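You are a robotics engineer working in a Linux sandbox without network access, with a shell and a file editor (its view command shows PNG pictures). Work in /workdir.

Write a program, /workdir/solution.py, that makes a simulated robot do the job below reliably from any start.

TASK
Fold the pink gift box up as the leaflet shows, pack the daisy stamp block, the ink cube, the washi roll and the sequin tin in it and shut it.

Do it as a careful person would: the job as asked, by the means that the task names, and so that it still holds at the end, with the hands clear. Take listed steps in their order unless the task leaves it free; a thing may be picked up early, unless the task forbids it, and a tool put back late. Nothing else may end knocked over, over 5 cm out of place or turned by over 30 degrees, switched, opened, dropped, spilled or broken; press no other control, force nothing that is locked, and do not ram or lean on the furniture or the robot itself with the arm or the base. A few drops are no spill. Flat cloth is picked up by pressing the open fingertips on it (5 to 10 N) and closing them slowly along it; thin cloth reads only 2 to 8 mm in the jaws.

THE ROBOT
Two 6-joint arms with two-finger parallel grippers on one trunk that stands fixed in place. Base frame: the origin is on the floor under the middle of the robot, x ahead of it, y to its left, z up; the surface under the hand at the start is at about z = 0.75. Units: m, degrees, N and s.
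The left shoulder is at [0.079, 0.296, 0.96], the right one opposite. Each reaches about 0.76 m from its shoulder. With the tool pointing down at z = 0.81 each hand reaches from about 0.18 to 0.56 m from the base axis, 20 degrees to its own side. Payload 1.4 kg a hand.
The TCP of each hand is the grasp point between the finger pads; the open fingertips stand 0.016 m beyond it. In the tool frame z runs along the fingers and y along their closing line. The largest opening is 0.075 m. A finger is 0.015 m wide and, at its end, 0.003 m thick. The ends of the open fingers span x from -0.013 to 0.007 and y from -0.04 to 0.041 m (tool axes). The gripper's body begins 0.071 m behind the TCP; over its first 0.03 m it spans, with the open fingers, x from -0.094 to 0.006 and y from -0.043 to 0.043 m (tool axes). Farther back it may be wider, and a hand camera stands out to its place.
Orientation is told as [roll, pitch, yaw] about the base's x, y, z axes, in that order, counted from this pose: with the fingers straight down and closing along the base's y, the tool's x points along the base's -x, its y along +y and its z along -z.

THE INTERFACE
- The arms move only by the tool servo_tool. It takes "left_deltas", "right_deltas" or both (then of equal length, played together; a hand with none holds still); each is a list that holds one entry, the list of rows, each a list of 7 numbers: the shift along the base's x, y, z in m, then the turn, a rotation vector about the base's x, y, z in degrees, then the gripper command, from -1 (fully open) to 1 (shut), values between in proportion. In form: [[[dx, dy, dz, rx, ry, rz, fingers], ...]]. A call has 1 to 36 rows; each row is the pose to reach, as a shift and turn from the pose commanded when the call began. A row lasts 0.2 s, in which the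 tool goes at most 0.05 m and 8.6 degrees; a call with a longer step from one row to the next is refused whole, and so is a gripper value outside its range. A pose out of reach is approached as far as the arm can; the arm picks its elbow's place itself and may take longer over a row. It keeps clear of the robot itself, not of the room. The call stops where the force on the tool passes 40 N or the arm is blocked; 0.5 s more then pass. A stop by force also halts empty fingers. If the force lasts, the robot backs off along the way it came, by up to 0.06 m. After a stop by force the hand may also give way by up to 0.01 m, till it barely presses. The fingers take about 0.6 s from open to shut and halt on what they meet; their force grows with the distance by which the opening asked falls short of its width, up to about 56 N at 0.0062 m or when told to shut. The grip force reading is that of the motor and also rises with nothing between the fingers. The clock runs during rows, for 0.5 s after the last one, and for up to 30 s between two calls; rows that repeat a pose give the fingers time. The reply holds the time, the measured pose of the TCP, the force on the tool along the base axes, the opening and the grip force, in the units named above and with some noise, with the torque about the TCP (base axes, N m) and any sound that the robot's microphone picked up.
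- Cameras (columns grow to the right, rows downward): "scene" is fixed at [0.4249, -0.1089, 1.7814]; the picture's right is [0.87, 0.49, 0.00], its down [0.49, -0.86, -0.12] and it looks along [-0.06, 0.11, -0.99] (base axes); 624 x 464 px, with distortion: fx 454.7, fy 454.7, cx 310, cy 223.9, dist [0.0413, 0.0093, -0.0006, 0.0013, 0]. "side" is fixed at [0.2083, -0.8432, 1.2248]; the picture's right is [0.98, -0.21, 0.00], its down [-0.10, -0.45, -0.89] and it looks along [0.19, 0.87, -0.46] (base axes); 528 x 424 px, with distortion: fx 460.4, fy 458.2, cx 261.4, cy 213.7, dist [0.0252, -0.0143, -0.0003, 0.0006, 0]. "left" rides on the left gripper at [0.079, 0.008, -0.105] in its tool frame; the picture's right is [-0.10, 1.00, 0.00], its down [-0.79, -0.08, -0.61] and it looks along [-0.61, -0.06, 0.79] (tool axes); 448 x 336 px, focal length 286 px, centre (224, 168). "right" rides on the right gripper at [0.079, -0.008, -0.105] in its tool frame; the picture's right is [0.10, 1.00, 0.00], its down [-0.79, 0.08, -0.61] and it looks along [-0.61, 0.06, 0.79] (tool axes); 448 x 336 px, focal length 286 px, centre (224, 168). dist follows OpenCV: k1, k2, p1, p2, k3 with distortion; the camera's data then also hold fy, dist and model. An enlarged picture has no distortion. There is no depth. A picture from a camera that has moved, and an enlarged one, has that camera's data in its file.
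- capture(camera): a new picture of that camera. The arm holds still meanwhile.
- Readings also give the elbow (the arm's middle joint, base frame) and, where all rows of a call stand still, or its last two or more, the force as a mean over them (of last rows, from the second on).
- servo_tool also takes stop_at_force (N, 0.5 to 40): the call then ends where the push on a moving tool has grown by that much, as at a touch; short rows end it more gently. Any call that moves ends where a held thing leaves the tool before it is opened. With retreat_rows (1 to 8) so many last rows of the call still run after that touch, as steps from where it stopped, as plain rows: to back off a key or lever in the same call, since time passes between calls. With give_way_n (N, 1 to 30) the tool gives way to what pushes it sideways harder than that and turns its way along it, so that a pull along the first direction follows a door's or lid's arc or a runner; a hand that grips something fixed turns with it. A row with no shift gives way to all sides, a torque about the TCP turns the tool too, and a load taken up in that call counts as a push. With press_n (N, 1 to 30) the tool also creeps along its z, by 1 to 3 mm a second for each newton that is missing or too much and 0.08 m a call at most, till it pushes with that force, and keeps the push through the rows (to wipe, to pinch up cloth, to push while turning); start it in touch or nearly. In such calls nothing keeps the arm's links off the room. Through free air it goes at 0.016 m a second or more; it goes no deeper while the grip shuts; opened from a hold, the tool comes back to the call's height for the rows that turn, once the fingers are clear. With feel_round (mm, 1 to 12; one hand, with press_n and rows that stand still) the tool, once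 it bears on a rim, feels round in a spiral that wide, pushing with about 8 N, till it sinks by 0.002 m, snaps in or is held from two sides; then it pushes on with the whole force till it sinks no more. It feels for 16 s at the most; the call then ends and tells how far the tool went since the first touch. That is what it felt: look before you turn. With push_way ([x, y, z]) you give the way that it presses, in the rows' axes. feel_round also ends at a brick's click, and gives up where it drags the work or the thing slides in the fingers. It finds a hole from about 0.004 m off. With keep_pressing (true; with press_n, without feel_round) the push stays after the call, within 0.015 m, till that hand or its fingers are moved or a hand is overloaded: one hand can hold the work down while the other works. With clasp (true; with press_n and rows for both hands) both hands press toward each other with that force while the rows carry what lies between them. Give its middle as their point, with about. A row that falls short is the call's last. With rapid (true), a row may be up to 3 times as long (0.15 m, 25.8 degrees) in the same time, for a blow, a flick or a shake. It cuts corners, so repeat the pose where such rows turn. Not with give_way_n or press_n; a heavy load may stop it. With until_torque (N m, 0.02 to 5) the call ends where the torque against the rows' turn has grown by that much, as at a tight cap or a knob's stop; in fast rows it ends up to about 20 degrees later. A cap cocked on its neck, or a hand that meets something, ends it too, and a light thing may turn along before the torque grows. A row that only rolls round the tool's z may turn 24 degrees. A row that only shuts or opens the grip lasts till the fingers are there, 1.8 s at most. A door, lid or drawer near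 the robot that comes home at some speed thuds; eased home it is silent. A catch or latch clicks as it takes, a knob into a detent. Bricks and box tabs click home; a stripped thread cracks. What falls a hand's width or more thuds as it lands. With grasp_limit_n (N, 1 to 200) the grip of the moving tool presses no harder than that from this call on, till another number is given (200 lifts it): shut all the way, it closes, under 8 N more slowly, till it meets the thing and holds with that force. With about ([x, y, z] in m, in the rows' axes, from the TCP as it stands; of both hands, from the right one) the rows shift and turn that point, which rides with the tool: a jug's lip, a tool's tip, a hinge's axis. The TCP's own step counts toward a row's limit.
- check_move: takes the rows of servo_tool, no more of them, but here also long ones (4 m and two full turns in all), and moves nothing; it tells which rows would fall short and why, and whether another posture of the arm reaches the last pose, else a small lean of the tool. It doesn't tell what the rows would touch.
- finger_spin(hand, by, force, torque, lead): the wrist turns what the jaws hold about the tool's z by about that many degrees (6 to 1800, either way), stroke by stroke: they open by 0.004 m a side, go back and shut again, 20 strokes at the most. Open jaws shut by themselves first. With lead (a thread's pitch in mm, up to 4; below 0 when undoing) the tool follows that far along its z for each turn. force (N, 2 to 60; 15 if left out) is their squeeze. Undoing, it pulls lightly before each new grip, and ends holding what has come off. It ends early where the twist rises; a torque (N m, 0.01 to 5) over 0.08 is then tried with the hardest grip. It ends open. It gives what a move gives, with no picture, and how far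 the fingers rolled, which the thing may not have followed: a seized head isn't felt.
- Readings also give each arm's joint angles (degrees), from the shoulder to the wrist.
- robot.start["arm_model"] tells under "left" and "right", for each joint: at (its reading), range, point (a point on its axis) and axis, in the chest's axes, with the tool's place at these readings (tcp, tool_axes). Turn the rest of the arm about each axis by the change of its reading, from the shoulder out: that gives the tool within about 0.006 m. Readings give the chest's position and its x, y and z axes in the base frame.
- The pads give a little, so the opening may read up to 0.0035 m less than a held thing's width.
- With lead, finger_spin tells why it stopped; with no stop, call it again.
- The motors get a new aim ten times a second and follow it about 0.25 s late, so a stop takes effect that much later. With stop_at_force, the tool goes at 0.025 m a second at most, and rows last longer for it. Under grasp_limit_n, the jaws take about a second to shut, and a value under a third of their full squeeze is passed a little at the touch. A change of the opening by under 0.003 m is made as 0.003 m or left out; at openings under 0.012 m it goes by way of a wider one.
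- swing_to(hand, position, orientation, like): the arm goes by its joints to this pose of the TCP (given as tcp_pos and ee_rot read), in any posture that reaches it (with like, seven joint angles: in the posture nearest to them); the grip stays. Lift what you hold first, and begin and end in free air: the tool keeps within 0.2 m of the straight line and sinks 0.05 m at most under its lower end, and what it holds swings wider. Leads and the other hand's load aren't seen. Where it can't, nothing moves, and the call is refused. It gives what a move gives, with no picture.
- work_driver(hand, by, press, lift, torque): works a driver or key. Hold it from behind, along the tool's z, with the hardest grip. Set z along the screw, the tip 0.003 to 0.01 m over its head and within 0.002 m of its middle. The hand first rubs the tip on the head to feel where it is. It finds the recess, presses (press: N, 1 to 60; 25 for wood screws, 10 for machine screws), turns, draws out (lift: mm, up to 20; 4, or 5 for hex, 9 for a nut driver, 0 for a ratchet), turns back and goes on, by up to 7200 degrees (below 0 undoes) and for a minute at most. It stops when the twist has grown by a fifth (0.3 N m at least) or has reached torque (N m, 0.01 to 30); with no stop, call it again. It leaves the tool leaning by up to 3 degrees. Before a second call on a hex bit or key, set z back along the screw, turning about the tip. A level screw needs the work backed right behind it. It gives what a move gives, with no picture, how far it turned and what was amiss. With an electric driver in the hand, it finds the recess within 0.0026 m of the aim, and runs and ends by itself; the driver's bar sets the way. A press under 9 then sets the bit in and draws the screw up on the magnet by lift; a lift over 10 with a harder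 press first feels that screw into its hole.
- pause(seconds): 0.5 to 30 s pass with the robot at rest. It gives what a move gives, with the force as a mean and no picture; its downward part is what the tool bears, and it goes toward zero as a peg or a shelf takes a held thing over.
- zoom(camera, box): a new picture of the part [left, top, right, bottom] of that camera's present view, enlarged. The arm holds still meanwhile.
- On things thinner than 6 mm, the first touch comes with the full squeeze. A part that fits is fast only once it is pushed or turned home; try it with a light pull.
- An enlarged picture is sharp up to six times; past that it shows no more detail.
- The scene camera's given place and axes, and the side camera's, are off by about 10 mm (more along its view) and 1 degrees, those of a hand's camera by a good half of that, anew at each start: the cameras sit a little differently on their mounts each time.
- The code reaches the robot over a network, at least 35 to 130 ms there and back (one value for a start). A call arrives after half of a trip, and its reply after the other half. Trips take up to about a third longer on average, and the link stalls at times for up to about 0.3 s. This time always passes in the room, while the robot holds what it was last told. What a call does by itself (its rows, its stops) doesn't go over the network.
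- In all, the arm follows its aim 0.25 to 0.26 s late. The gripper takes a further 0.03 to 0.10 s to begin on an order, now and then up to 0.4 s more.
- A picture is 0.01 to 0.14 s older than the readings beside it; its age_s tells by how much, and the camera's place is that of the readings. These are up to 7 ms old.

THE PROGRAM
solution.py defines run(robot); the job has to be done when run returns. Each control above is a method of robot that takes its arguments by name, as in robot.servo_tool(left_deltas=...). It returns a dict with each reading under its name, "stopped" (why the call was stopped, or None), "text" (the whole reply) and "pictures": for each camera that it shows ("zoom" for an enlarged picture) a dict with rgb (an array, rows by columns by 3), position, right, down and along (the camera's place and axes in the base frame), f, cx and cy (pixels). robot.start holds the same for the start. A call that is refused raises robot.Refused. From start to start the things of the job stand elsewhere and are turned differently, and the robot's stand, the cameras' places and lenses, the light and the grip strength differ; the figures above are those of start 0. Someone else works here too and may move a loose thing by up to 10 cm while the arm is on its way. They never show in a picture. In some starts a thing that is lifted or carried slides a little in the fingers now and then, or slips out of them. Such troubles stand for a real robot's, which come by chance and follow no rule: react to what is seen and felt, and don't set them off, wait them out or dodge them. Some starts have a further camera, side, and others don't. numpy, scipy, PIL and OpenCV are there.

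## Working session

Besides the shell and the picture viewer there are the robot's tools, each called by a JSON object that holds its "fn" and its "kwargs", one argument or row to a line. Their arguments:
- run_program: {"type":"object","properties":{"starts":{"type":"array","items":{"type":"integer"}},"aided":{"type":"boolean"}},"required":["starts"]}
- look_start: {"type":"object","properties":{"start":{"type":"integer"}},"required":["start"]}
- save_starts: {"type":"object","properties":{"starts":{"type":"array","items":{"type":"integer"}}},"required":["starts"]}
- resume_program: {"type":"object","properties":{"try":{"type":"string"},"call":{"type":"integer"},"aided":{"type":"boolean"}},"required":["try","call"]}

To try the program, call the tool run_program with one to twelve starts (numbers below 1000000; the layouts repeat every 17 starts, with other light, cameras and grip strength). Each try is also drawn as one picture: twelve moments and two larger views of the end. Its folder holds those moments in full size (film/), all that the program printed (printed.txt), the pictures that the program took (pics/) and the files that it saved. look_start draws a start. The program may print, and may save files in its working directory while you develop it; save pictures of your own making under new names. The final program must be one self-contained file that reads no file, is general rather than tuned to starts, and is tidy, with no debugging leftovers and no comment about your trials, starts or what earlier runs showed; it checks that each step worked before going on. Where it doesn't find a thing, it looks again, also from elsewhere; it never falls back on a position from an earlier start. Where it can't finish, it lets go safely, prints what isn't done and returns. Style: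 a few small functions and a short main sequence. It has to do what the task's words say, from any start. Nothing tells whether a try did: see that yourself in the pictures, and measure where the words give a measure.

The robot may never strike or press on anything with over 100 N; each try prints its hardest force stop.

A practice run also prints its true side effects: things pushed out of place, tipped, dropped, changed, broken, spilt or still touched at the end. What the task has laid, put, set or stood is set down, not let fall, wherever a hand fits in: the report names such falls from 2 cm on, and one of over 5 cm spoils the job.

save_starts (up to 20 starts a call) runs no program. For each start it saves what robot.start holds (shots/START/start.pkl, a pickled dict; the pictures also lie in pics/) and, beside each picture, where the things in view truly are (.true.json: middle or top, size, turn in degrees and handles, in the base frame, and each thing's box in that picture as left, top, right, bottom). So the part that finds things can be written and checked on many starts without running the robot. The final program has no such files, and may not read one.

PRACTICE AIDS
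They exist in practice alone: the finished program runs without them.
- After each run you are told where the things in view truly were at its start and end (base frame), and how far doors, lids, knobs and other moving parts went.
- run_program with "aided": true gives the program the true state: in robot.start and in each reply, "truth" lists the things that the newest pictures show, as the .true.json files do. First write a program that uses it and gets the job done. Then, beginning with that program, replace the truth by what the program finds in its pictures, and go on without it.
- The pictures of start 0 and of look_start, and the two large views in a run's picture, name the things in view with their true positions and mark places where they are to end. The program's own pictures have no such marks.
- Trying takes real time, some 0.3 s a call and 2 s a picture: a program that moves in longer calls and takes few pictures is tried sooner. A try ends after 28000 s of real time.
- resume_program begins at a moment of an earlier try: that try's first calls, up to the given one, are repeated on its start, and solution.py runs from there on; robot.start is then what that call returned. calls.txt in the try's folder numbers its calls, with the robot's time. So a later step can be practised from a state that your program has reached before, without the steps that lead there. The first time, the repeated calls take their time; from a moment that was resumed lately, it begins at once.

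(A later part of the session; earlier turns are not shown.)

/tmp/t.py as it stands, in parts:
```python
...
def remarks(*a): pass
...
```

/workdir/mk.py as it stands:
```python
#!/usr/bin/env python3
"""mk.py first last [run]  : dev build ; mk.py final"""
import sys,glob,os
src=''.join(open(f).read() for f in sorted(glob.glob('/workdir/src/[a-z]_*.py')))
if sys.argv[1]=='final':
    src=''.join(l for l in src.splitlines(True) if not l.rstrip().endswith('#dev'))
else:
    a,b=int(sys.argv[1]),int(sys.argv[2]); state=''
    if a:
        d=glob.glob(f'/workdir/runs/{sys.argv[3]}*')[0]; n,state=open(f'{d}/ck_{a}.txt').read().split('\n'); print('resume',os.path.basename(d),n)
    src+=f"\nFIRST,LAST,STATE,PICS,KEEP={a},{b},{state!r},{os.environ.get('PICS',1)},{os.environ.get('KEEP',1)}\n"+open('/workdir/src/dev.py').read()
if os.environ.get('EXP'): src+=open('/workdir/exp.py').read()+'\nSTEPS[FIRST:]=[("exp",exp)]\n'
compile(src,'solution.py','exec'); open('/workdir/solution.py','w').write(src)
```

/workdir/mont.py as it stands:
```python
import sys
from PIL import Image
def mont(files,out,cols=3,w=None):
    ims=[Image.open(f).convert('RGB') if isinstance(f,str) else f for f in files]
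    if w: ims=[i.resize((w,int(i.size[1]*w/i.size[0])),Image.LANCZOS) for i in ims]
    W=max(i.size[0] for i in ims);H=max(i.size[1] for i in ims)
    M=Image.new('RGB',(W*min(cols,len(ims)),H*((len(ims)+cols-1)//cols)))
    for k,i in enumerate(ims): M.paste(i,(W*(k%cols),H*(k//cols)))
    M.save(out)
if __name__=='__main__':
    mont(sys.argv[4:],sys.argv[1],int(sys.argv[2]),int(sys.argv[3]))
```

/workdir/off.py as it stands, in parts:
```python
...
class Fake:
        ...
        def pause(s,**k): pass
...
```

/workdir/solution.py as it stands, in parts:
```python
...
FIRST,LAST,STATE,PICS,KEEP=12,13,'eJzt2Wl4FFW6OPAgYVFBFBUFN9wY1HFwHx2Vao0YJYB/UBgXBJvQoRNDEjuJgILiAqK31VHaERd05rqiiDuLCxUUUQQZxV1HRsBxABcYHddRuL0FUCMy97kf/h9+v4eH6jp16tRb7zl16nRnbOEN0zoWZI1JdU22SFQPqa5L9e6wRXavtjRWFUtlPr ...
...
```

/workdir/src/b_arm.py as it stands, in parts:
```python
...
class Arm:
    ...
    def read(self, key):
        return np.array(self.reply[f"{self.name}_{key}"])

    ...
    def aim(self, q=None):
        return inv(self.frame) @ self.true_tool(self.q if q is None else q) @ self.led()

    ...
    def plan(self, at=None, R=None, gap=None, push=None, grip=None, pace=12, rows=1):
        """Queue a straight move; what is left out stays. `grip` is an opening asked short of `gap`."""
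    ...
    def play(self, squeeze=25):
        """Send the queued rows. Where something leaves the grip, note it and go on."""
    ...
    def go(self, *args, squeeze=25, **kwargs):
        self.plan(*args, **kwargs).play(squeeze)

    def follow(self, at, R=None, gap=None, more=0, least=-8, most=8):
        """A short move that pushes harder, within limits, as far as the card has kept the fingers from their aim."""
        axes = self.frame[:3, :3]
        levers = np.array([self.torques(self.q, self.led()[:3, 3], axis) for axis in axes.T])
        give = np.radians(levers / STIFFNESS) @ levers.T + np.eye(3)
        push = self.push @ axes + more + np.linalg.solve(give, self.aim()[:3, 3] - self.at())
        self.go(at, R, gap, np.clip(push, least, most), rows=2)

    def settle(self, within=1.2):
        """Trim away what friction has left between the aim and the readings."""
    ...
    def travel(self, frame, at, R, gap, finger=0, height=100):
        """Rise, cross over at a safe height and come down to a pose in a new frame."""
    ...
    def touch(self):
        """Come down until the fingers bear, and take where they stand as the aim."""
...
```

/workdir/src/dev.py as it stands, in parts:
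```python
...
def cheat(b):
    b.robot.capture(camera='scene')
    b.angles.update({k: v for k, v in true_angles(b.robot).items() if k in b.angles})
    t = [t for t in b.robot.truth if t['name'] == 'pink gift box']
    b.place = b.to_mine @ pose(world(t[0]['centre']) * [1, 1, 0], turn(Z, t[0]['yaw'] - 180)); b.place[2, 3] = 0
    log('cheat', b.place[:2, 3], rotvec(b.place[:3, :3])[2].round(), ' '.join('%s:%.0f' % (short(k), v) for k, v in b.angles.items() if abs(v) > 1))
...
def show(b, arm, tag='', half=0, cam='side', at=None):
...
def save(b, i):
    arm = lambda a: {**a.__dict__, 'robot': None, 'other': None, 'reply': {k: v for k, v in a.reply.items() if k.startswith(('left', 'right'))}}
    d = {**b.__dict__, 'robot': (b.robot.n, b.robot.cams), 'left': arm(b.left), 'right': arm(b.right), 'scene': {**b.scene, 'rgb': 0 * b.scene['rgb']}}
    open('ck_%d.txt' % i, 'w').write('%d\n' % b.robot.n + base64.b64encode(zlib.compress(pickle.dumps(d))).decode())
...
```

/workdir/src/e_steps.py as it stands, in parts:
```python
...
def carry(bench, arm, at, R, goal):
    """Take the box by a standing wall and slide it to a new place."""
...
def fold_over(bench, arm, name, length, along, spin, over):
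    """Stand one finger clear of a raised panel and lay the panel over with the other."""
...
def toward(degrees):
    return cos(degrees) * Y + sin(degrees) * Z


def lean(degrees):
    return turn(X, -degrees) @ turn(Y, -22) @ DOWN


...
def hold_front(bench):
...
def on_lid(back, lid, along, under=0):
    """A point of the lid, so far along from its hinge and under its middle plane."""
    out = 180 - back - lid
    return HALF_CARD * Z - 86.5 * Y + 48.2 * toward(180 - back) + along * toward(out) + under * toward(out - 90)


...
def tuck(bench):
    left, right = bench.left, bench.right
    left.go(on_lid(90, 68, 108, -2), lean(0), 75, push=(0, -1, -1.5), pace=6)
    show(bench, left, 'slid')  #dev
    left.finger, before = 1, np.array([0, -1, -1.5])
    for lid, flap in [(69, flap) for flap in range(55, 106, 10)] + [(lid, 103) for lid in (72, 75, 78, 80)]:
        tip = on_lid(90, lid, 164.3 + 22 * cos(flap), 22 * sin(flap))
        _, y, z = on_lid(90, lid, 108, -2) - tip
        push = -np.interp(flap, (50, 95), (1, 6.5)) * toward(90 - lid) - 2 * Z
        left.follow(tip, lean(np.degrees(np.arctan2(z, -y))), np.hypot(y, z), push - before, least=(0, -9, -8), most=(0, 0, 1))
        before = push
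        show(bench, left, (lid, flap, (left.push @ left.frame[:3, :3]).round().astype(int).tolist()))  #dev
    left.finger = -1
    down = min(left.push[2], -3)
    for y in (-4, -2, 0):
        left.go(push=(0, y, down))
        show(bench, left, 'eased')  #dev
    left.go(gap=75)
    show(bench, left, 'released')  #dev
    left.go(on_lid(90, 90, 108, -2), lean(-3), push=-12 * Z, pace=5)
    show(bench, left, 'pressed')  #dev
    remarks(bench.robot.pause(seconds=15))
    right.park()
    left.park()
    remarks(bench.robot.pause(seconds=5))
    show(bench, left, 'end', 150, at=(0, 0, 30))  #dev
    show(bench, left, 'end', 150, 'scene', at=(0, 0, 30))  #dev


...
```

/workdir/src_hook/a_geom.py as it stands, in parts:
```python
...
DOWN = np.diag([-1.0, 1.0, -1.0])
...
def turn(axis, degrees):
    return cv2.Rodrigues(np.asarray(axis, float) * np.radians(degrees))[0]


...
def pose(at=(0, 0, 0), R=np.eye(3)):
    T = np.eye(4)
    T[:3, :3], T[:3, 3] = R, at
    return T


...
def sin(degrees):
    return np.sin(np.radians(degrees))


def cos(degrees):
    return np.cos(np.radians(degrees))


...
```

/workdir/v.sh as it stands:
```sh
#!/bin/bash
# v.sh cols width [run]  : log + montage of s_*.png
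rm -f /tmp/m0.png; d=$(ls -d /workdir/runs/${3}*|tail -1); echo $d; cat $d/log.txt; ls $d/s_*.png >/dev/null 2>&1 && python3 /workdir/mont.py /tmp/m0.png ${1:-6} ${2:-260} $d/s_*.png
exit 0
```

View /tmp/m0.png

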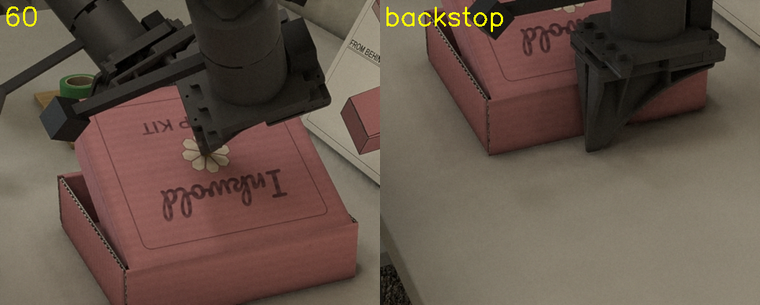

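```bash
cd /workdir
python3 - <<'E'
s=open('src/e_steps.py').read()
a=s.index("    left.go(on_lid(90, 68, 108, -2)"); b=s.index("    show(bench, left, 'pressed')")
s=s[:a]+'''    left.finger, before = 1, -1 * Z
    for lid, flap, along in [(67, flap, 143) for flap in range(45, 106, 10)] + [(71, 105, 142), (75, 105, 138), (78, 103, 133), (80, 100, 128)]:
        tip = on_lid(90, lid, 164.3 + 21 * cos(flap), 21 * sin(flap))
        _, y, z = on_lid(90, lid, along, -2) - tip
        push = -np.interp(flap, (45, 95), (0, 5)) * toward(90 - lid) - 2 * Z
        left.follow(tip, lean(np.degrees(np.arctan2(z, -y))), np.hypot(y, z), push - before, least=(0, -8, -8), most=(0, 0, 1))
        before = push
        show(bench, left, (lid, flap, (left.push @ left.frame[:3, :3]).round().astype(int).tolist()))  #dev
    for y in (-3, -1.5, 0):
        left.go((0, 76, 55), lean(25), 42, push=(0, y, -4))
        show(bench, left, 'eased', 60, 'scene')  #dev
    left.go((0, 83, 51), lean(15), 48)
    show(bench, left, 'released', 60, 'scene')  #dev
    left.go(R=lean(-3), push=-12 * Z)
'''+s[b:]
open('src/e_steps.py','w').write(s)
E
./mk.py 13 13 065
```

```text
resume 065_start9 563
```

{"fn": "resume_program", "kwargs": {
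  "try": "065_start9",
  "call": 563,
  "aided": true
}}

```text
start 9: the program ran to its end; ended at 1199 s after 32 calls; force stops 0; side effects: none; picture: runs/066_start9/film.png
truly, at the start (base frame, m): pink gift box middle [0.398, -0.153, 0.751], turned -177.0 degrees; daisy stamp block middle [0.499, 0.195, 0.768], turned -88.0 degrees; pink gift box inside top [0.398, -0.155, 0.753], turned -177.0 degrees; ink cube middle [0.497, 0.115, 0.768], turned -98.0 degrees; washi roll middle [0.409, 0.198, 0.768], turned 88.0 degrees; sequin tin middle [0.407, 0.118, 0.767], turned -82.0 degrees; order board middle [0.453, 0.156, 0.754], turned -92.0 degrees; pink gift box right front ear middle [0.272, -0.047, 0.751], turned to -0.0 degrees (shut 90.0, open 0.0); pink gift box right side middle [0.278, -0.16, 0.751], turned to 0.0 degrees (shut 90.0, open 0.0); pink gift box front wall middle [0.392, -0.043, 0.751], turned to -0.0 degrees (shut 90.0, open 0.0); pink gift box wall top middle [0.391, -0.015, 0.751], turned to -0.0 degrees (shut 90.0, open 0.0); pink gift box inner wall middle [0.389, 0.012, 0.751], turned to 0.0 degrees (shut 90.0, open 0.0); pink gift box right back ear middle [0.284, -0.27, 0.751], turned to 0.0 degrees (shut 90.0, open 0.0); pink gift box back wall middle [0.404, -0.264, 0.751], turned to -0.0 degrees (shut 90.0, open 0.0); pink gift box left front ear middle [0.513, -0.035, 0.751], turned to -0.0 degrees (shut 90.0, open 0.0); pink gift box left side middle [0.519, -0.147, 0.751], turned to 0.0 degrees (shut 90.0, open 0.0)
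truly, at the end (base frame, m): pink gift box middle [0.399, -0.176, 0.751], turned 178.0 degrees; daisy stamp block middle [0.499, 0.195, 0.768], turned -88.0 degrees; pink gift box inside top [0.399, -0.177, 0.753], turned 178.0 degrees; ink cube middle [0.497, 0.115, 0.768], turned -98.0 degrees; washi roll middle [0.409, 0.198, 0.768], turned 88.0 degrees; sequin tin middle [0.407, 0.118, 0.767], turned -82.0 degrees; pink gift box right lid wing middle [0.306, -0.247, 0.865], turned to 94.4 degrees (shut 90.0, open 0.0); pink gift box lid middle [0.395, -0.269, 0.867], turned to 55.8 degrees (shut 90.0, open 0.0); pink gift box lid flap middle [0.397, -0.24, 0.964], turned to 1.7 degrees (shut 90.0, open 0.0); pink gift box right back ear middle [0.326, -0.257, 0.775], turned to 87.1 degrees (shut 90.0, open 0.0); pink gift box back wall middle [0.395, -0.277, 0.77], turned to 50.8 degrees (shut 90.0, open 0.0); pink gift box left lid wing middle [0.486, -0.254, 0.865], turned to 95.5 degrees (shut 90.0, open 0.0); pink gift box left back ear middle [0.466, -0.263, 0.776], turned to 86.7 degrees (shut 90.0, open 0.0); pink gift box right side middle [0.303, -0.172, 0.776], turned to 90.0 degrees (shut 90.0, open 0.0)
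truly, parts that move: pink gift box right front ear turns from 90 (shut) to 0 (open) degrees: -0 at the start, -0 to -0 on the way, -0 at the end; pink gift box right side turns from 90 (shut) to 0 (open) degrees: 0 at the start, 0 to 90 on the way, 90 at the end; pink gift box front wall turns from 90 (shut) to 0 (open) degrees: -0 at the start, -0 to 89.7 on the way, 89.4 at the end; pink gift box wall top turns from 90 (shut) to 0 (open) degrees: -0 at the start, -0 to 91.2 on the way, 91.2 at the end; pink gift box inner wall turns from 90 (shut) to 0 (open) degrees: 0 at the start, 0 to 94.8 on the way, 87.9 at the end; pink gift box right back ear turns from 90 (shut) to 0 (open) degrees: 0 at the start, 0 to 90.1 on the way, 87.1 at the end; pink gift box back wall turns from 90 (shut) to 0 (open) degrees: -0 at the start, -0 to 90.5 on the way, 50.8 at the end; pink gift box left front ear turns from 90 (shut) to 0 (open) degrees: -0 at the start, -0 to -0 on the way, -0 at the end
```

```bash
cd /workdir && ./v.sh 3 380
```

```text
/workdir/runs/066_start9
(67, 45, [0, 0, -1]) l [  3  66 123] e [  3 -19  17] F [-2  3  5] Ty0.1 o57/14 box [8 5 0 0 0] back:85 fbe:89 fw:97 flap:72 front:89 inner:95 lid:58 nbe:89 nw:96 top:84
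(67, 55, [0, 0, -5]) l [  6  63 123] e [  6 -20  20] F [ 1 -1  8] Ty-0.1 o54/21 box [8 5 0 0 0] flap:81
(67, 65, [0, 0, -8]) l [  5  64 113] e [  5 -16  13] F [2 1 9] Ty-0.1 o54/24 box [8 5 0 0 0] lid:61
(67, 75, [0, 0, -8]) l [  4  66 105] e [  4 -12   7] F [1 0 7] Ty-0.1 o54/24 box [8 5 0 0 0] flap:82 lid:64
(67, 85, [0, 0, -8]) l [ 3 66 97] e [ 3 -8  2] F [ 2 -1  5] Ty-0.1 o53/21 box [7 5 0 0 0] flap:83 lid:67
(67, 95, [0, 0, -8]) l [ 2 64 95] e [ 2 -7  1] F [ 2 -1  6] Ty-0.1 o50/20 box [6 6 0 1 0] back:86 flap:91 lid:66
(67, 105, [0, 0, -7]) l [ 2 61 96] e [ 2 -6  3] F [ 2 -2  5] Ty-0.1 o47/23 box [6 6 0 1 0] back:88 flap:99 lid:63
(71, 105, [0, 0, -6]) l [ 1 60 91] e [  1 -10   8] F [1 0 7] Ty0.1 o45/23 box [6 6 0 1 0] back:87 flap:103 lid:64
(75, 105, [0, 0, -6]) l [ 1 57 88] e [  1 -15  17] F [-3  5  8] Ty0.0 o45/25 box [7 5 0 0 0] back:84 flap:102 lid:68
(78, 103, [0, 0, -7]) l [ 0 63 82] e [  0 -11  19] F [-2 10 12] Ty0.1 o49/30 box [7 5 0 0 0] flap:93 lid:70
(80, 100, [0, -1, -8]) l [ 1 76 70] e [ 1  0 12] F [-3 12 13] Ty-0.2 o56/32 box [7 5 2 0 1] back:86 flap:74 lid:77
eased l [ 1 84 59] e [1 8 4] F [-1 13 11] Ty0.0 o59/29 box [7 5 3 0 1] flap:65 lid:81 ns:90 nw:94
eased l [ 1 84 57] e [1 8 2] F [ 1 11 10] Ty-0.0 o60/28 box [7 5 3 0 2] flap:63
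eased l [ 1 84 56] e [1 8 1] F [ 0  8 10] Ty0.1 o60/29 box [6 5 3 0 2] lid:82
released l [  0 104  46] e [ 0 21 -5] F [-2  6  9] Ty0.1 o57/12 box [6 3 0 1 0] back:88 flap:12 lid:91
TEXT ['stopped in row 4 (left hand): the held thing left the tool; the commanded pose is now the measured one']
pressed l [  0 106  59] e [ 0 23  8] F [-1  9 20] Ty0.1 o49/1 box [5 3 0 1 0] flap:-17 inner:92 lid:92 top:87
end l [-176  687  228] e [-1 -1  0] F [2 2 1] Ty0.0 o75/0 box [  4 -18   0   0   0] back:51 fbe:87 fw:96 flap:2 lid:56 nbe:87
end l [-176  687  228] e [-1 -1  0] F [2 2 1] Ty0.0 o75/0 box [  4 -18   0   0   0] 
== done 13 tuck call 595 sim 1199 real 131
```

View /tmp/m0.png

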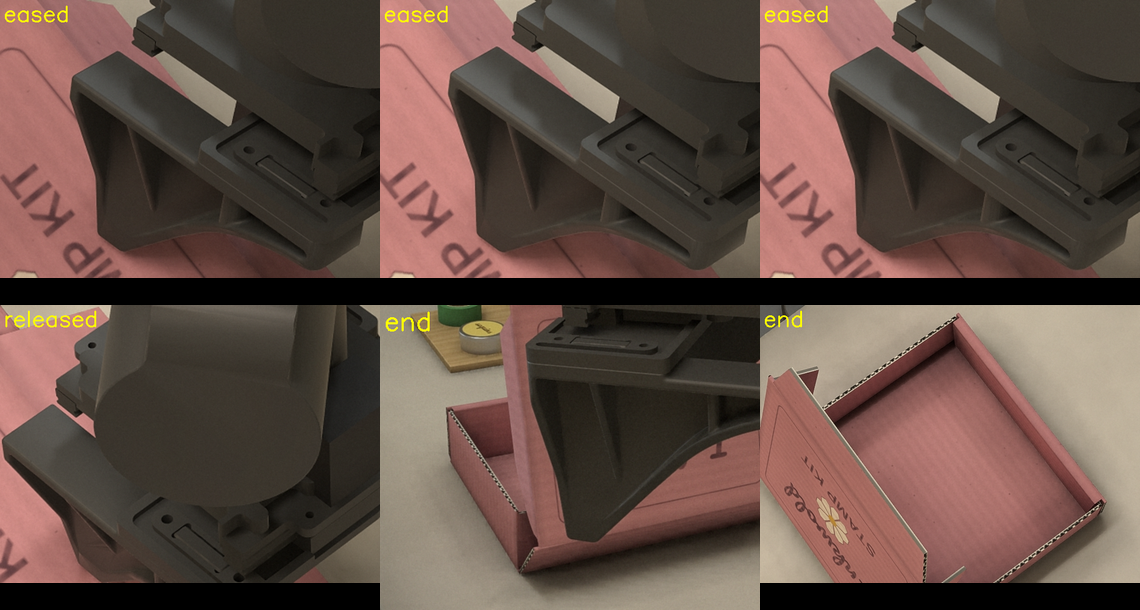

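```bash
cd /workdir
cat > exp.py <<'E'
def exp(b):
    arm = b.right
    fold_over(b, arm, "far wing", 39.7, 225, 90, 163); cheat(b)
    fold_over(b, arm, "flap", 39, 15, -90, 170); cheat(b)
    carry(b, arm, (-96.5, -20, 25), turn(Z, 90) @ DOWN, pose((385, -150, 0))); cheat(b)
    hold_front(b)
    def grip(back, depth=18):
        return on_lid(back, 0, 110, depth) - 91 * X, turn(X, 20 - 0.6 * back) @ turn(Z, 90) @ DOWN
    arm.travel(b.place, *grip(0, 50), 30)
    arm.go(*grip(0))
    arm.settle(2)
    arm.go(gap=3, grip=0, rows=4, squeeze=12)
    show(b, arm, 'took', 70)
    for back in range(10, 91, 10):
        arm.plan(*grip(back), push=1.2 * toward(90 - back), grip=0)
    arm.play(squeeze=12)
    show(b, arm, 'up', 200)
    b.robot.pause(seconds=12)
    for back in (80, 70, 60, 52):
        arm.plan(*grip(back), push=0 * Z, grip=0)
    arm.play(squeeze=12)
    arm.plan(gap=30).go(*grip(52, 60))
    show(b, arm, 'off')
    save(b, 20)
    left, right = b.left, b.right
    cheat(b)
    first = 52
    right.travel(b.place, on_lid(first, 0, 200, -30), lean(-55), 0, 1, height=230)
    right.go(on_lid(first, 0, 140, -15))
    for back in np.linspace(first, 90, 5):
        right.plan(on_lid(back, 0, np.interp(back, (65, 90), (140, 100)), -2), push=toward(90 - back))
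    right.play()
    before = 1.0 * Y
    for lid in range(6, 91, 6):
        push = 2 * toward(-lid)
        right.follow(on_lid(90, lid, 100, -2), lean(lid / 3 - 55), more=push - before, least=(0, -1, -6), most=(0, 3.5, 1))
        before = push
        if lid == 66: left.plan(push=0 * Z).plan((0, 130, 80)).go((0, 130, 165), lean(10), 75)
        if lid > 50: show(b, right, lid, 150 * (lid == 78))
    right.go(push=-15 * Z)
    show(b, right, 'pressed', 150)
    remarks(b.robot.pause(seconds=15))
    right.go(push=0 * Z); show(b, right, 'eased')
    right.go(right.aim()[:3, 3] + 60 * Z)
    show(b, right, 'up')
    remarks(b.robot.pause(seconds=15))
    show(b, right, 'end', 150, at=(0, 0, 30))
E
EXP=1 ./mk.py 11 11 063
```

```text
resume 063_start9 487
```

{"fn": "resume_program", "kwargs": {
  "try": "063_start9",
  "call": 487,
  "aided": true
}}

```text
start 9: the program ran to its end; ended at 1186 s after 88 calls; force stops 0; side effects: none; picture: runs/067_start9/film.png
truly, at the start (base frame, m): pink gift box middle [0.398, -0.153, 0.751], turned -177.0 degrees; daisy stamp block middle [0.499, 0.195, 0.768], turned -88.0 degrees; pink gift box inside top [0.398, -0.155, 0.753], turned -177.0 degrees; ink cube middle [0.497, 0.115, 0.768], turned -98.0 degrees; washi roll middle [0.409, 0.198, 0.768], turned 88.0 degrees; sequin tin middle [0.407, 0.118, 0.767], turned -82.0 degrees; order board middle [0.453, 0.156, 0.754], turned -92.0 degrees; pink gift box right front ear middle [0.272, -0.047, 0.751], turned to -0.0 degrees (shut 90.0, open 0.0); pink gift box right side middle [0.278, -0.16, 0.751], turned to 0.0 degrees (shut 90.0, open 0.0); pink gift box front wall middle [0.392, -0.043, 0.751], turned to -0.0 degrees (shut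 90.0, open 0.0); pink gift box wall top middle [0.391, -0.015, 0.751], turned to -0.0 degrees (shut 90.0, open 0.0); pink gift box inner wall middle [0.389, 0.012, 0.751], turned to 0.0 degrees (shut 90.0, open 0.0); pink gift box right back ear middle [0.284, -0.27, 0.751], turned to 0.0 degrees (shut 90.0, open 0.0); pink gift box back wall middle [0.404, -0.264, 0.751], turned to -0.0 degrees (shut 90.0, open 0.0); pink gift box left front ear middle [0.513, -0.035, 0.751], turned to -0.0 degrees (shut 90.0, open 0.0); pink gift box left side middle [0.519, -0.147, 0.751], turned to 0.0 degrees (shut 90.0, open 0.0)
truly, at the end (base frame, m): pink gift box middle [0.4, -0.157, 0.751], turned 179.0 degrees; daisy stamp block middle [0.499, 0.195, 0.768], turned -88.0 degrees; pink gift box inside top [0.4, -0.158, 0.753], turned 179.0 degrees; ink cube middle [0.497, 0.115, 0.768], turned -98.0 degrees; washi roll middle [0.409, 0.198, 0.768], turned 88.0 degrees; sequin tin middle [0.407, 0.118, 0.767], turned -82.0 degrees; pink gift box wall top middle [0.402, -0.073, 0.8], turned to 84.3 degrees (shut 90.0, open 0.0); pink gift box inner wall middle [0.401, -0.077, 0.777], turned to 94.8 degrees (shut 90.0, open 0.0); pink gift box front wall middle [0.402, -0.07, 0.776], turned to 89.4 degrees (shut 90.0, open 0.0); pink gift box right side middle [0.303, -0.154, 0.776], turned to 89.9 degrees (shut 90.0, open 0.0); pink gift box left side middle [0.497, -0.159, 0.776], turned to 89.0 degrees (shut 90.0, open 0.0); pink gift box left front ear middle [0.469, -0.075, 0.776], turned to 89.6 degrees (shut 90.0, open 0.0); pink gift box right back ear middle [0.328, -0.24, 0.775], turned to 86.9 degrees (shut 90.0, open 0.0); pink gift box left back ear middle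 [0.468, -0.243, 0.776], turned to 86.5 degrees (shut 90.0, open 0.0); pink gift box back wall middle [0.397, -0.263, 0.765], turned to 33.1 degrees (shut 90.0, open 0.0); pink gift box lid middle [0.395, -0.352, 0.821], turned to -0.7 degrees (shut 90.0, open 0.0)
truly, parts that move: pink gift box right front ear turns from 90 (shut) to 0 (open) degrees: -0 at the start, -0 to -0 on the way, -0 at the end; pink gift box right side turns from 90 (shut) to 0 (open) degrees: 0 at the start, 0 to 89.9 on the way, 89.9 at the end; pink gift box front wall turns from 90 (shut) to 0 (open) degrees: -0 at the start, -0 to 89.9 on the way, 89.4 at the end; pink gift box wall top turns from 90 (shut) to 0 (open) degrees: -0 at the start, -0 to 84.3 on the way, 84.3 at the end; pink gift box inner wall turns from 90 (shut) to 0 (open) degrees: 0 at the start, 0 to 97.4 on the way, 94.8 at the end; pink gift box right back ear turns from 90 (shut) to 0 (open) degrees: 0 at the start, 0 to 89 on the way, 86.9 at the end; pink gift box back wall turns from 90 (shut) to 0 (open) degrees: -0 at the start, -0 to 80.3 on the way, 33.1 at the end; pink gift box left front ear turns from 90 (shut) to 0 (open) degrees: -0 at the start, -0 to 89.6 on the way, 89.6 at the end
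```

```bash
cd /workdir && ./v.sh 4 380
```

```text
/workdir/runs/067_start9
over r [ 58 222   0] e [ 0 -3 -1] F [ 1 -1 27] Ty-0.2 o28/0 box [0 0 1 0 0] fbe:86 fs:89 fw:162 flap:57 inner:97 nbe:86 ns:90 nw:96
held r [ 58 222   0] e [ 0 -3 -1] F [ 1 -1 27] Ty-0.2 o28/0 box [0 0 1 0 0] 
off r [ 41 227  65] e [-7  2  0] F [ 2 -1 -1] Ty0.0 o75/0 box [0 0 1 0 0] fw:97
cheat [ 395.1 -206.4] -3.0 front:90 top:82 inner:97 flap:57 fs:89 ffe:77 fbe:86 fw:97 ns:90 nfe:90 nbe:86 nw:96
over r [46 18  3] e [-3  2  1] F [ 2  1 29] Ty-0.1 o23/0 box [0 0 1 0 0] flap:167
held r [46 18  3] e [-3  2  1] F [ 2  1 29] Ty-0.1 o23/0 box [0 0 1 0 0] 
off r [39 12 63] e [ 0 -3 -2] F [ 0  1 -1] Ty-0.0 o75/0 box [0 0 1 0 0] flap:100
cheat [ 395.1 -206.4] -3.0 front:90 top:82 inner:97 flap:100 fs:89 ffe:77 fbe:86 fw:97 ns:90 nfe:90 nbe:86 nw:96
took r [-98 -21  26] e [-1 -1  1] F [-1  0 -1] Ty-0.1 o2/21 box [0 0 1 0 0] front:90 top:82
put r [-95 -18  69] e [ 1  2 -1] F [ 0  0 -2] Ty-0.0 o46/0 box [ 2 -2  1 -1  0] 
cheat [ 387.3 -152.4] -1.0 front:90 top:82 inner:97 flap:100 fs:89 ffe:77 fbe:86 fw:97 ns:90 nfe:90 nbe:86 nw:96
hold l [ 0 74 51] e [-1 -6  4] F [ 1  1 16] Ty0.1 o41/5 box [ 1 -2  0  0  0] 
took r [ -90 -246   23] e [ 1 -1  3] F [-1  0  0] Ty-0.0 o3/13 box [ 1 -2  1  0  0] nw:91
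up r [-91 -75 163] e [ 0 -6  4] F [ 0 -3  0] Ty0.0 o3/13 box [ 1 -2  5  0  3] back:79 inner:95 lid:7 nbe:89 nw:90 top:84
off r [ -93 -134  160] e [-2  3 -3] F [-2 -1  0] Ty-0.0 o30/0 box [ 1 -2  0  0  0] back:34 lid:-1 nbe:87
cheat [ 388.3 -154.4] -1.0 front:89 top:84 inner:95 back:34 flap:100 fs:89 ffe:77 fbe:86 fw:97 ns:90 nfe:90 nbe:87 nw:90
54 r [ -1  -8 110] e [-1 -1  0] F [1 0 1] Ty0.0 o0/27 box [-1  0  0  0  0] 
60 r [ -2  -2 100] e [-2 -1 -1] F [-1 -1  1] Ty0.0 o0/27 box [-1  0  0  0  0] 
66 r [-1  2 89] e [-1 -2 -4] F [ 0 -1  1] Ty0.0 o0/27 box [-1  0  0  0  0] 
72 r [-3  6 80] e [-3 -2 -3] F [ 0 -1  2] Ty0.0 o0/27 box [-1  0  0  0  0] 
78 r [-2 10 72] e [-2 -1 -1] F [-1 -1  1] Ty0.0 o0/27 box [-1  0  0  0  0] ffe:90
84 r [-3 14 62] e [-3  1  0] F [ 0 -1  0] Ty0.1 o0/27 box [-1  0  0  0  0] 
90 r [-3 12 50] e [-3 -2 -2] F [0 0 1] Ty0.0 o0/27 box [-1  0  0  0  0] 
pressed r [-47 -12   9] e [-47 -25 -43] F [ 2 -1  0] Ty0.0 o0/27 box [-1  0  0  0  0] 
eased r [-18   7  31] e [-18  -7 -21] F [ 1 -1 -1] Ty0.0 o0/28 box [0 0 0 0 0] 
up r [  3  13 111] e [ 3  0 -1] F [ 0  0 -1] Ty-0.0 o0/27 box [0 0 0 0 0] 
end r [  3  13 111] e [ 3  0 -1] F [ 0  0 -1] Ty-0.0 o0/27 box [0 0 0 0 0] 
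== done 11 exp call 575 sim 1186 real 213
```

View /tmp/m0.png

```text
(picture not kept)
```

```bash
cd /workdir
python3 - <<'E'
s=open('exp.py').read()
a=s.index("    arm = b.right"); b=s.index("    left, right = b.left")
s=s[:a]+s[b:]
s=s.replace("first = 52","first = 34").replace("on_lid(first, 0, 200, -30)","on_lid(first, 0, 190, -20)").replace("right.go(on_lid(first, 0, 140, -15))","right.go(on_lid(first, 0, 150, -8)); show(b, right, 'under', 100)").replace("np.linspace(first, 90, 5)","np.linspace(first, 90, 7)").replace("(65, 90), (140, 100)","(34, 65, 90), (150, 135, 100)")
open('exp.py','w').write(s)
s=open('mk.py').read()
s=s.replace("""STEPS[FIRST:]=[("exp",exp)]""","""STEPS=[("exp",exp)]*(FIRST+1)""")
open('mk.py','w').write(s)
E
cat exp.py; EXP=1 ./mk.py 20 20 067
```

```text
def exp(b):
    left, right = b.left, b.right
    cheat(b)
    first = 34
    right.travel(b.place, on_lid(first, 0, 190, -20), lean(-55), 0, 1, height=230)
    right.go(on_lid(first, 0, 150, -8)); show(b, right, 'under', 100)
    for back in np.linspace(first, 90, 7):
        right.plan(on_lid(back, 0, np.interp(back, (34, 65, 90), (150, 135, 100)), -2), push=toward(90 - back))
    right.play()
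    before = 1.0 * Y
    for lid in range(6, 91, 6):
        push = 2 * toward(-lid)
        right.follow(on_lid(90, lid, 100, -2), lean(lid / 3 - 55), more=push - before, least=(0, -1, -6), most=(0, 3.5, 1))
        before = push
        if lid == 66: left.plan(push=0 * Z).plan((0, 130, 80)).go((0, 130, 165), lean(10), 75)
        if lid > 50: show(b, right, lid, 150 * (lid == 78))
    right.go(push=-15 * Z)
    show(b, right, 'pressed', 150)
    remarks(b.robot.pause(seconds=15))
    right.go(push=0 * Z); show(b, right, 'eased')
    right.go(right.aim()[:3, 3] + 60 * Z)
    show(b, right, 'up')
    remarks(b.robot.pause(seconds=15))
    show(b, right, 'end', 150, at=(0, 0, 30))
resume 067_start9 547
```

{"fn": "resume_program", "kwargs": {
  "try": "067_start9",
  "call": 547,
  "aided": true
}}

```text
start 9: the program ran to its end; ended at 1187 s after 30 calls; force stops 0; side effects: kit box lid is still touched; picture: runs/068_start9/film.png
truly, at the start (base frame, m): pink gift box middle [0.398, -0.153, 0.751], turned -177.0 degrees; daisy stamp block middle [0.499, 0.195, 0.768], turned -88.0 degrees; pink gift box inside top [0.398, -0.155, 0.753], turned -177.0 degrees; ink cube middle [0.497, 0.115, 0.768], turned -98.0 degrees; washi roll middle [0.409, 0.198, 0.768], turned 88.0 degrees; sequin tin middle [0.407, 0.118, 0.767], turned -82.0 degrees; order board middle [0.453, 0.156, 0.754], turned -92.0 degrees; pink gift box right front ear middle [0.272, -0.047, 0.751], turned to -0.0 degrees (shut 90.0, open 0.0); pink gift box right side middle [0.278, -0.16, 0.751], turned to 0.0 degrees (shut 90.0, open 0.0); pink gift box front wall middle [0.392, -0.043, 0.751], turned to -0.0 degrees (shut 90.0, open 0.0); pink gift box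 wall top middle [0.391, -0.015, 0.751], turned to -0.0 degrees (shut 90.0, open 0.0); pink gift box inner wall middle [0.389, 0.012, 0.751], turned to 0.0 degrees (shut 90.0, open 0.0); pink gift box right back ear middle [0.284, -0.27, 0.751], turned to 0.0 degrees (shut 90.0, open 0.0); pink gift box back wall middle [0.404, -0.264, 0.751], turned to -0.0 degrees (shut 90.0, open 0.0); pink gift box left front ear middle [0.513, -0.035, 0.751], turned to -0.0 degrees (shut 90.0, open 0.0); pink gift box left side middle [0.519, -0.147, 0.751], turned to 0.0 degrees (shut 90.0, open 0.0)
truly, at the end (base frame, m): pink gift box middle [0.403, -0.149, 0.751], turned 179.0 degrees; daisy stamp block middle [0.499, 0.195, 0.768], turned -88.0 degrees; pink gift box inside top [0.403, -0.151, 0.753], turned 179.0 degrees; ink cube middle [0.497, 0.115, 0.768], turned -98.0 degrees; washi roll middle [0.409, 0.198, 0.768], turned 88.0 degrees; sequin tin middle [0.407, 0.118, 0.767], turned -82.0 degrees; pink gift box lid middle [0.402, -0.172, 0.842], turned to 65.3 degrees (shut 90.0, open 0.0); pink gift box lid flap middle [0.404, -0.095, 0.866], turned to 100.4 degrees (shut 90.0, open 0.0); pink gift box right lid wing middle [0.311, -0.157, 0.828], turned to 90.3 degrees (shut 90.0, open 0.0); pink gift box left lid wing middle [0.492, -0.162, 0.828], turned to 97.0 degrees (shut 90.0, open 0.0); pink gift box wall top middle [0.405, -0.065, 0.8], turned to 84.3 degrees (shut 90.0, open 0.0); pink gift box inner wall middle [0.405, -0.069, 0.777], turned to 94.8 degrees (shut 90.0, open 0.0); pink gift box front wall middle [0.405, -0.062, 0.776], turned to 89.4 degrees (shut 90.0, open 0.0); pink gift box back wall middle [0.4, -0.238, 0.775], turned to 83.1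 degrees (shut 90.0, open 0.0); pink gift box right side middle [0.306, -0.146, 0.776], turned to 89.9 degrees (shut 90.0, open 0.0); pink gift box left side middle [0.499, -0.151, 0.776], turned to 89.5 degrees (shut 90.0, open 0.0)
truly, parts that move: pink gift box right front ear turns from 90 (shut) to 0 (open) degrees: -0 at the start, -0 to -0 on the way, -0 at the end; pink gift box right side turns from 90 (shut) to 0 (open) degrees: 0 at the start, 0 to 89.9 on the way, 89.9 at the end; pink gift box front wall turns from 90 (shut) to 0 (open) degrees: -0 at the start, -0 to 89.9 on the way, 89.4 at the end; pink gift box wall top turns from 90 (shut) to 0 (open) degrees: -0 at the start, -0 to 84.3 on the way, 84.3 at the end; pink gift box inner wall turns from 90 (shut) to 0 (open) degrees: 0 at the start, 0 to 97.4 on the way, 94.8 at the end; pink gift box right back ear turns from 90 (shut) to 0 (open) degrees: 0 at the start, 0 to 90.1 on the way, 90 at the end; pink gift box back wall turns from 90 (shut) to 0 (open) degrees: -0 at the start, -0 to 90.5 on the way, 83.1 at the end; pink gift box left front ear turns from 90 (shut) to 0 (open) degrees: -0 at the start, -0 to 89.7 on the way, 89.6 at the end
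```

```bash
cd /workdir && ./v.sh 4 380
```

```text
/workdir/runs/068_start9
cheat [ 388.3 -154.4] -1.0 front:89 top:84 inner:95 back:34 flap:100 fs:89 ffe:77 fbe:86 fw:97 ns:90 nfe:90 nbe:87 nw:90
under r [  -1 -253  105] e [-1  3  0] F [ 1 -2 -1] Ty0.0 o0/26 box [-1  0  0  0  0] ffe:90 fs:89 fw:97 flap:100 front:90 inner:95 ns:90 nw:90 top:84
54 r [ -3  -7 108] e [-3  0 -2] F [ 0 -2  3] Ty0.0 o0/27 box [-1  0  1  0  0] back:90 lid:55
60 r [ -3  -1 100] e [-3  0 -2] F [ 0 -2  3] Ty0.0 o0/27 box [-1  0  1  0  0] lid:61
66 r [-3  5 89] e [-3  1 -3] F [0 0 1] Ty0.0 o0/27 box [0 1 0 0 0] lid:68 nbe:90
72 r [-3  8 82] e [-3  0 -1] F [-1 -1  2] Ty0.0 o0/27 box [0 2 0 0 0] lid:73
78 r [-3 11 72] e [-3  1 -1] F [ 0 -1  1] Ty0.0 o0/27 box [0 2 0 0 0] lid:79
84 r [-3 13 62] e [-3  0  0] F [-1  0  3] Ty0.1 o0/28 box [0 2 0 0 0] lid:85
90 r [-3 13 52] e [-3  0  0] F [ 0 -1  4] Ty0.0 o0/27 box [0 2 0 0 0] lid:91
pressed r [ 0 15 51] e [ 0  2 -1] F [ 0 -2 18] Ty0.0 o0/27 box [0 2 0 0 0] lid:92
eased r [-3 13 49] e [-3  0 -3] F [-2 -3  8] Ty0.1 o0/27 box [0 2 0 0 0] flap:103
up r [  4  14 114] e [4 1 2] F [1 0 0] Ty-0.0 o0/27 box [3 8 0 0 0] back:83 flap:100 lid:66
end r [  4  14 114] e [4 1 2] F [1 0 0] Ty-0.0 o0/27 box [3 8 0 0 0] 
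== done 20 exp call 577 sim 1187 real 235
```

View /tmp/m0.png

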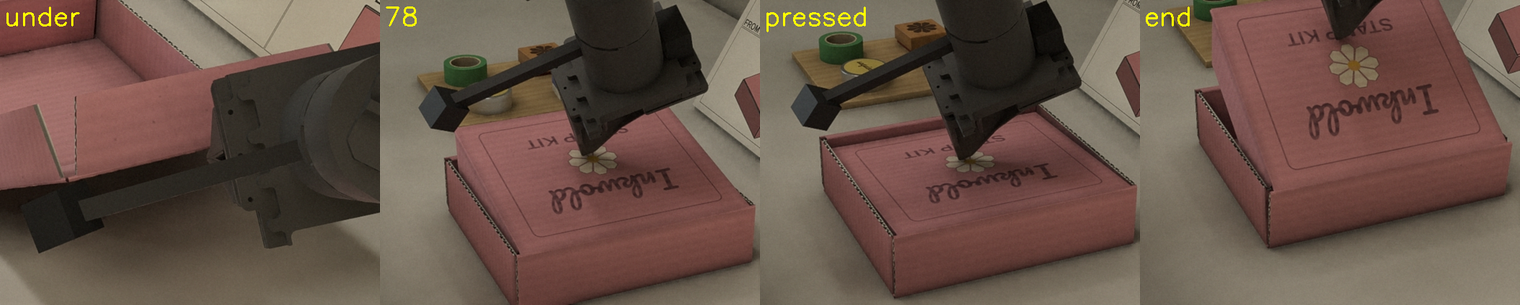

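```bash
cd /workdir
cat > exp.py <<'E'
def exp(b):
    arm = b.right; left, right = b.left, b.right
    if FIRST == 11:
        fold_over(b, arm, "far wing", 39.7, 225, 90, 163); cheat(b)
        fold_over(b, arm, "flap", 39, 15, -90, 120); cheat(b)
        carry(b, arm, (-96.5, -20, 25), turn(Z, 90) @ DOWN, pose((385, -150, 0))); cheat(b)
        left.travel(b.place, (0, 82, 60), lean(31), 7, 1)
        left.settle()
        left.touch()
        show(b, left, 'touch')
        left.go(push=-22 * Z)
        show(b, left, 'hold', 50)
        flap = b.angles["flap"]
        def grip(back, depth=20):
            return on_lid(back, 0, 162.8 + depth * cos(flap), depth * sin(flap)), lean(flap + 0.72 * back - 78)
        arm.travel(b.place, *grip(0, 50), 30)
        arm.go(*grip(0))
        arm.settle(2)
        arm.go(gap=3, grip=0, rows=4, squeeze=20)
        for back in range(10, 81, 10):
            arm.plan(*grip(back), push=1.2 * toward(90 - back), grip=0)
        arm.play(squeeze=20)
        show(b, arm, 'up')
        b.robot.pause(seconds=8)
        for back in (70, 60, 50, 44):
            arm.plan(*grip(back), push=0 * Z, grip=0)
        arm.play(squeeze=20)
        arm.plan(gap=30).go(*grip(44, 60))
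        save(b, 20)
    cheat(b)
    first = b.angles["back"]
    right.travel(b.place, on_lid(first, 0, 190, -20), lean(-55), 0, 1, height=230)
    right.go(on_lid(first, 0, 150, -8))
    for back in np.linspace(first, 90, 7):
        right.plan(on_lid(back, 0, np.interp(back, (34, 65, 90), (150, 135, 100)), -2), push=toward(90 - back))
    right.play()
    before = 1.0 * Y
    for lid in [*range(6, 55, 6), *range(57, 82, 3)]:
        push = 2 * toward(-lid)
        right.follow(on_lid(90, lid, 100, -2), lean(lid / 3 - 55), more=push - before, least=(0, -1, -7), most=(0, 5, 1))
        before = push
        if lid > 50: show(b, right, (lid, (right.push @ right.frame[:3, :3]).round().astype(int).tolist()), 70 * (lid in (57, 66, 78)), 'scene', (0, 80, 70))
    show(b, left, 'horn')
    left.plan(push=0 * Z, gap=0).plan((0, 100, 60)).go((0, 150, 120))
    show(b, right, 'left off')
    right.go(on_lid(90, 90, 100, -2), push=-10 * Z, pace=4)
    show(b, right, 'pressed', 150)
    remarks(b.robot.pause(seconds=15))
    right.go(push=0 * Z); show(b, right, 'eased')
    right.go(right.aim()[:3, 3] + 90 * Z)
    show(b, right, 'up')
    remarks(b.robot.pause(seconds=15))
    show(b, right, 'end', 150, at=(0, 0, 30))
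    remarks(b.robot.pause(seconds=30))
    show(b, right, 'later')
E
EXP=1 ./mk.py 11 11 063
```

```text
resume 063_start9 487
```

{"fn": "resume_program", "kwargs": {
  "try": "063_start9",
  "call": 487,
  "aided": true
}}

```text
start 9: the program ran to its end; ended at 1115 s after 56 calls; force stops 1, the hardest at 53 N; side effects: kit box roll is still touched; kit box inner is still touched; picture: runs/069_start9/film.png
truly, at the start (base frame, m): pink gift box middle [0.398, -0.153, 0.751], turned -177.0 degrees; daisy stamp block middle [0.499, 0.195, 0.768], turned -88.0 degrees; pink gift box inside top [0.398, -0.155, 0.753], turned -177.0 degrees; ink cube middle [0.497, 0.115, 0.768], turned -98.0 degrees; washi roll middle [0.409, 0.198, 0.768], turned 88.0 degrees; sequin tin middle [0.407, 0.118, 0.767], turned -82.0 degrees; order board middle [0.453, 0.156, 0.754], turned -92.0 degrees; pink gift box right front ear middle [0.272, -0.047, 0.751], turned to -0.0 degrees (shut 90.0, open 0.0); pink gift box right side middle [0.278, -0.16, 0.751], turned to 0.0 degrees (shut 90.0, open 0.0); pink gift box front wall middle [0.392, -0.043, 0.751], turned to -0.0 degrees (shut 90.0, open 0.0); pink gift box wall top middle [0.391, -0.015, 0.751], turned to -0.0 degrees (shut 90.0, open 0.0); pink gift box inner wall middle [0.389, 0.012, 0.751], turned to 0.0 degrees (shut 90.0, open 0.0); pink gift box right back ear middle [0.284, -0.27, 0.751], turned to 0.0 degrees (shut 90.0, open 0.0); pink gift box back wall middle [0.404, -0.264, 0.751], turned to -0.0 degrees (shut 90.0, open 0.0); pink gift box left front ear middle [0.513, -0.035, 0.751], turned to -0.0 degrees (shut 90.0, open 0.0); pink gift box left side middle [0.519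, -0.147, 0.751], turned to 0.0 degrees (shut 90.0, open 0.0)
truly, at the end (base frame, m): pink gift box middle [0.387, -0.074, 0.838], turned -178.0 degrees; daisy stamp block middle [0.499, 0.195, 0.768], turned -88.0 degrees; pink gift box inside top [0.387, -0.073, 0.84], turned -178.0 degrees; ink cube middle [0.497, 0.115, 0.768], turned -98.0 degrees; washi roll middle [0.409, 0.198, 0.768], turned 88.0 degrees; sequin tin middle [0.407, 0.118, 0.767], turned -82.0 degrees; pink gift box wall top middle [0.385, -0.025, 0.755], turned to 88.8 degrees (shut 90.0, open 0.0); pink gift box inner wall middle [0.386, -0.049, 0.758], turned to 91.7 degrees (shut 90.0, open 0.0); pink gift box front wall middle [0.386, -0.049, 0.751], turned to 89.5 degrees (shut 90.0, open 0.0); pink gift box right side middle [0.29, -0.053, 0.838], turned to 89.8 degrees (shut 90.0, open 0.0); pink gift box left side middle [0.483, -0.047, 0.838], turned to 89.2 degrees (shut 90.0, open 0.0); pink gift box right back ear middle [0.317, -0.053, 0.923], turned to 86.5 degrees (shut 90.0, open 0.0); pink gift box left back ear middle [0.456, -0.048, 0.923], turned to 86.2 degrees (shut 90.0, open 0.0); pink gift box back wall middle [0.387, -0.093, 0.94], turned to -50.1 degrees (shut 90.0, open 0.0); order board middle [0.453, 0.156, 0.754], turned -92.0 degrees; pink gift box lid flap middle [0.392, -0.237, 1.073], turned to 64.7 degrees (shut 90.0, open 0.0)
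truly, parts that move: pink gift box right front ear turns from 90 (shut) to 0 (open) degrees: -0 at the start, -0 to -0 on the way, -0 at the end; pink gift box right side turns from 90 (shut) to 0 (open) degrees: 0 at the start, 0 to 89.9 on the way, 89.8 at the end; pink gift box front wall turns from 90 (shut) to 0 (open) degrees: -0 at the start, -0 to 90.5 on the way, 89.5 at the end; pink gift box wall top turns from 90 (shut) to 0 (open) degrees: -0 at the start, -0 to 88.8 on the way, 88.8 at the end; pink gift box inner wall turns from 90 (shut) to 0 (open) degrees: 0 at the start, 0 to 97.4 on the way, 91.7 at the end; pink gift box right back ear turns from 90 (shut) to 0 (open) degrees: 0 at the start, 0 to 86.5 on the way, 86.5 at the end; pink gift box back wall turns from 90 (shut) to 0 (open) degrees: -0 at the start, -50.1 to 0.1 on the way, -50.1 at the end; pink gift box left front ear turns from 90 (shut) to 0 (open) degrees: -0 at the start, -0 to -0 on the way, -0 at the end
```

```bash
cd /workdir && ./v.sh 4 380
```

```text
/workdir/runs/069_start9
over r [ 56 222   0] e [ 0 -2 -1] F [ 1  0 28] Ty-0.1 o26/0 box [0 0 1 0 0] fbe:86 fs:89 fw:162 flap:57 inner:97 nbe:86 ns:90 nw:96
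held r [ 56 222   0] e [ 0 -2 -1] F [ 1  0 28] Ty-0.1 o26/0 box [0 0 1 0 0] 
off r [ 38 229  64] e [-9  4 -1] F [2 0 1] Ty-0.0 o75/0 box [0 0 1 0 0] fw:97
cheat [ 395.1 -206.4] -3.0 front:90 top:82 inner:97 flap:57 fs:89 ffe:77 fbe:86 fw:97 ns:90 nfe:90 nbe:86 nw:96
over r [47 20  3] e [-4  6  1] F [-3 -1 30] Ty-0.5 o43/0 box [0 0 1 0 0] flap:120
held r [47 20  3] e [-4  6  1] F [-3 -1 30] Ty-0.5 o43/0 box [0 0 1 0 0] 
off r [36 11 64] e [-4 -4 -1] F [1 3 0] Ty-0.0 o75/0 box [0 0 1 0 0] flap:71
cheat [ 395.1 -206.4] -3.0 front:90 top:82 inner:97 flap:71 fs:89 ffe:77 fbe:86 fw:97 ns:90 nfe:90 nbe:86 nw:96
took r [-96 -21  22] e [ 1 -1 -3] F [ 0 -1  3] Ty0.0 o2/22 box [ 1 -1  0  0  0] front:90 top:82
put r [-97 -18  68] e [ 0  2 -2] F [-2  0  0] Ty-0.0 o45/0 box [-1  0  0  0  0] 
cheat [ 384.3 -150.4] -0.0 front:90 top:82 inner:97 flap:71 fs:89 ffe:77 fbe:86 fw:97 ns:90 nfe:90 nbe:86 nw:96
touch l [ 0 79 51] e [0 0 0] F [-1  1  4] Ty0.0 o8/0 box [ 2 -3  0 -1  0] 
hold l [-3 70 50] e [-3 -9 -1] F [ 1 -1 23] Ty-0.0 o6/0 box [ 2 -3  1 -1  0] 
up r [   7 -106  223] e [7 0 4] F [ 1 -3  1] Ty-0.0 o2/21 box [ 0 84 88  1 92] flap:133 front:90 inner:93 lid:-7 top:88
TEXT ['stopped in row 3 (left hand): the force on the tool passed its limit at 53 N (the readings are from after the stop); the commanded pose is now the measured one']
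TEXT ["left hand out of reach, approached as far as the arm can: row 4 (row 4: the arm would meet the robot's body; short by 0.017 m and 3.0 degrees)"]
FAILED exp Stuck('the left arm was held up') 
```

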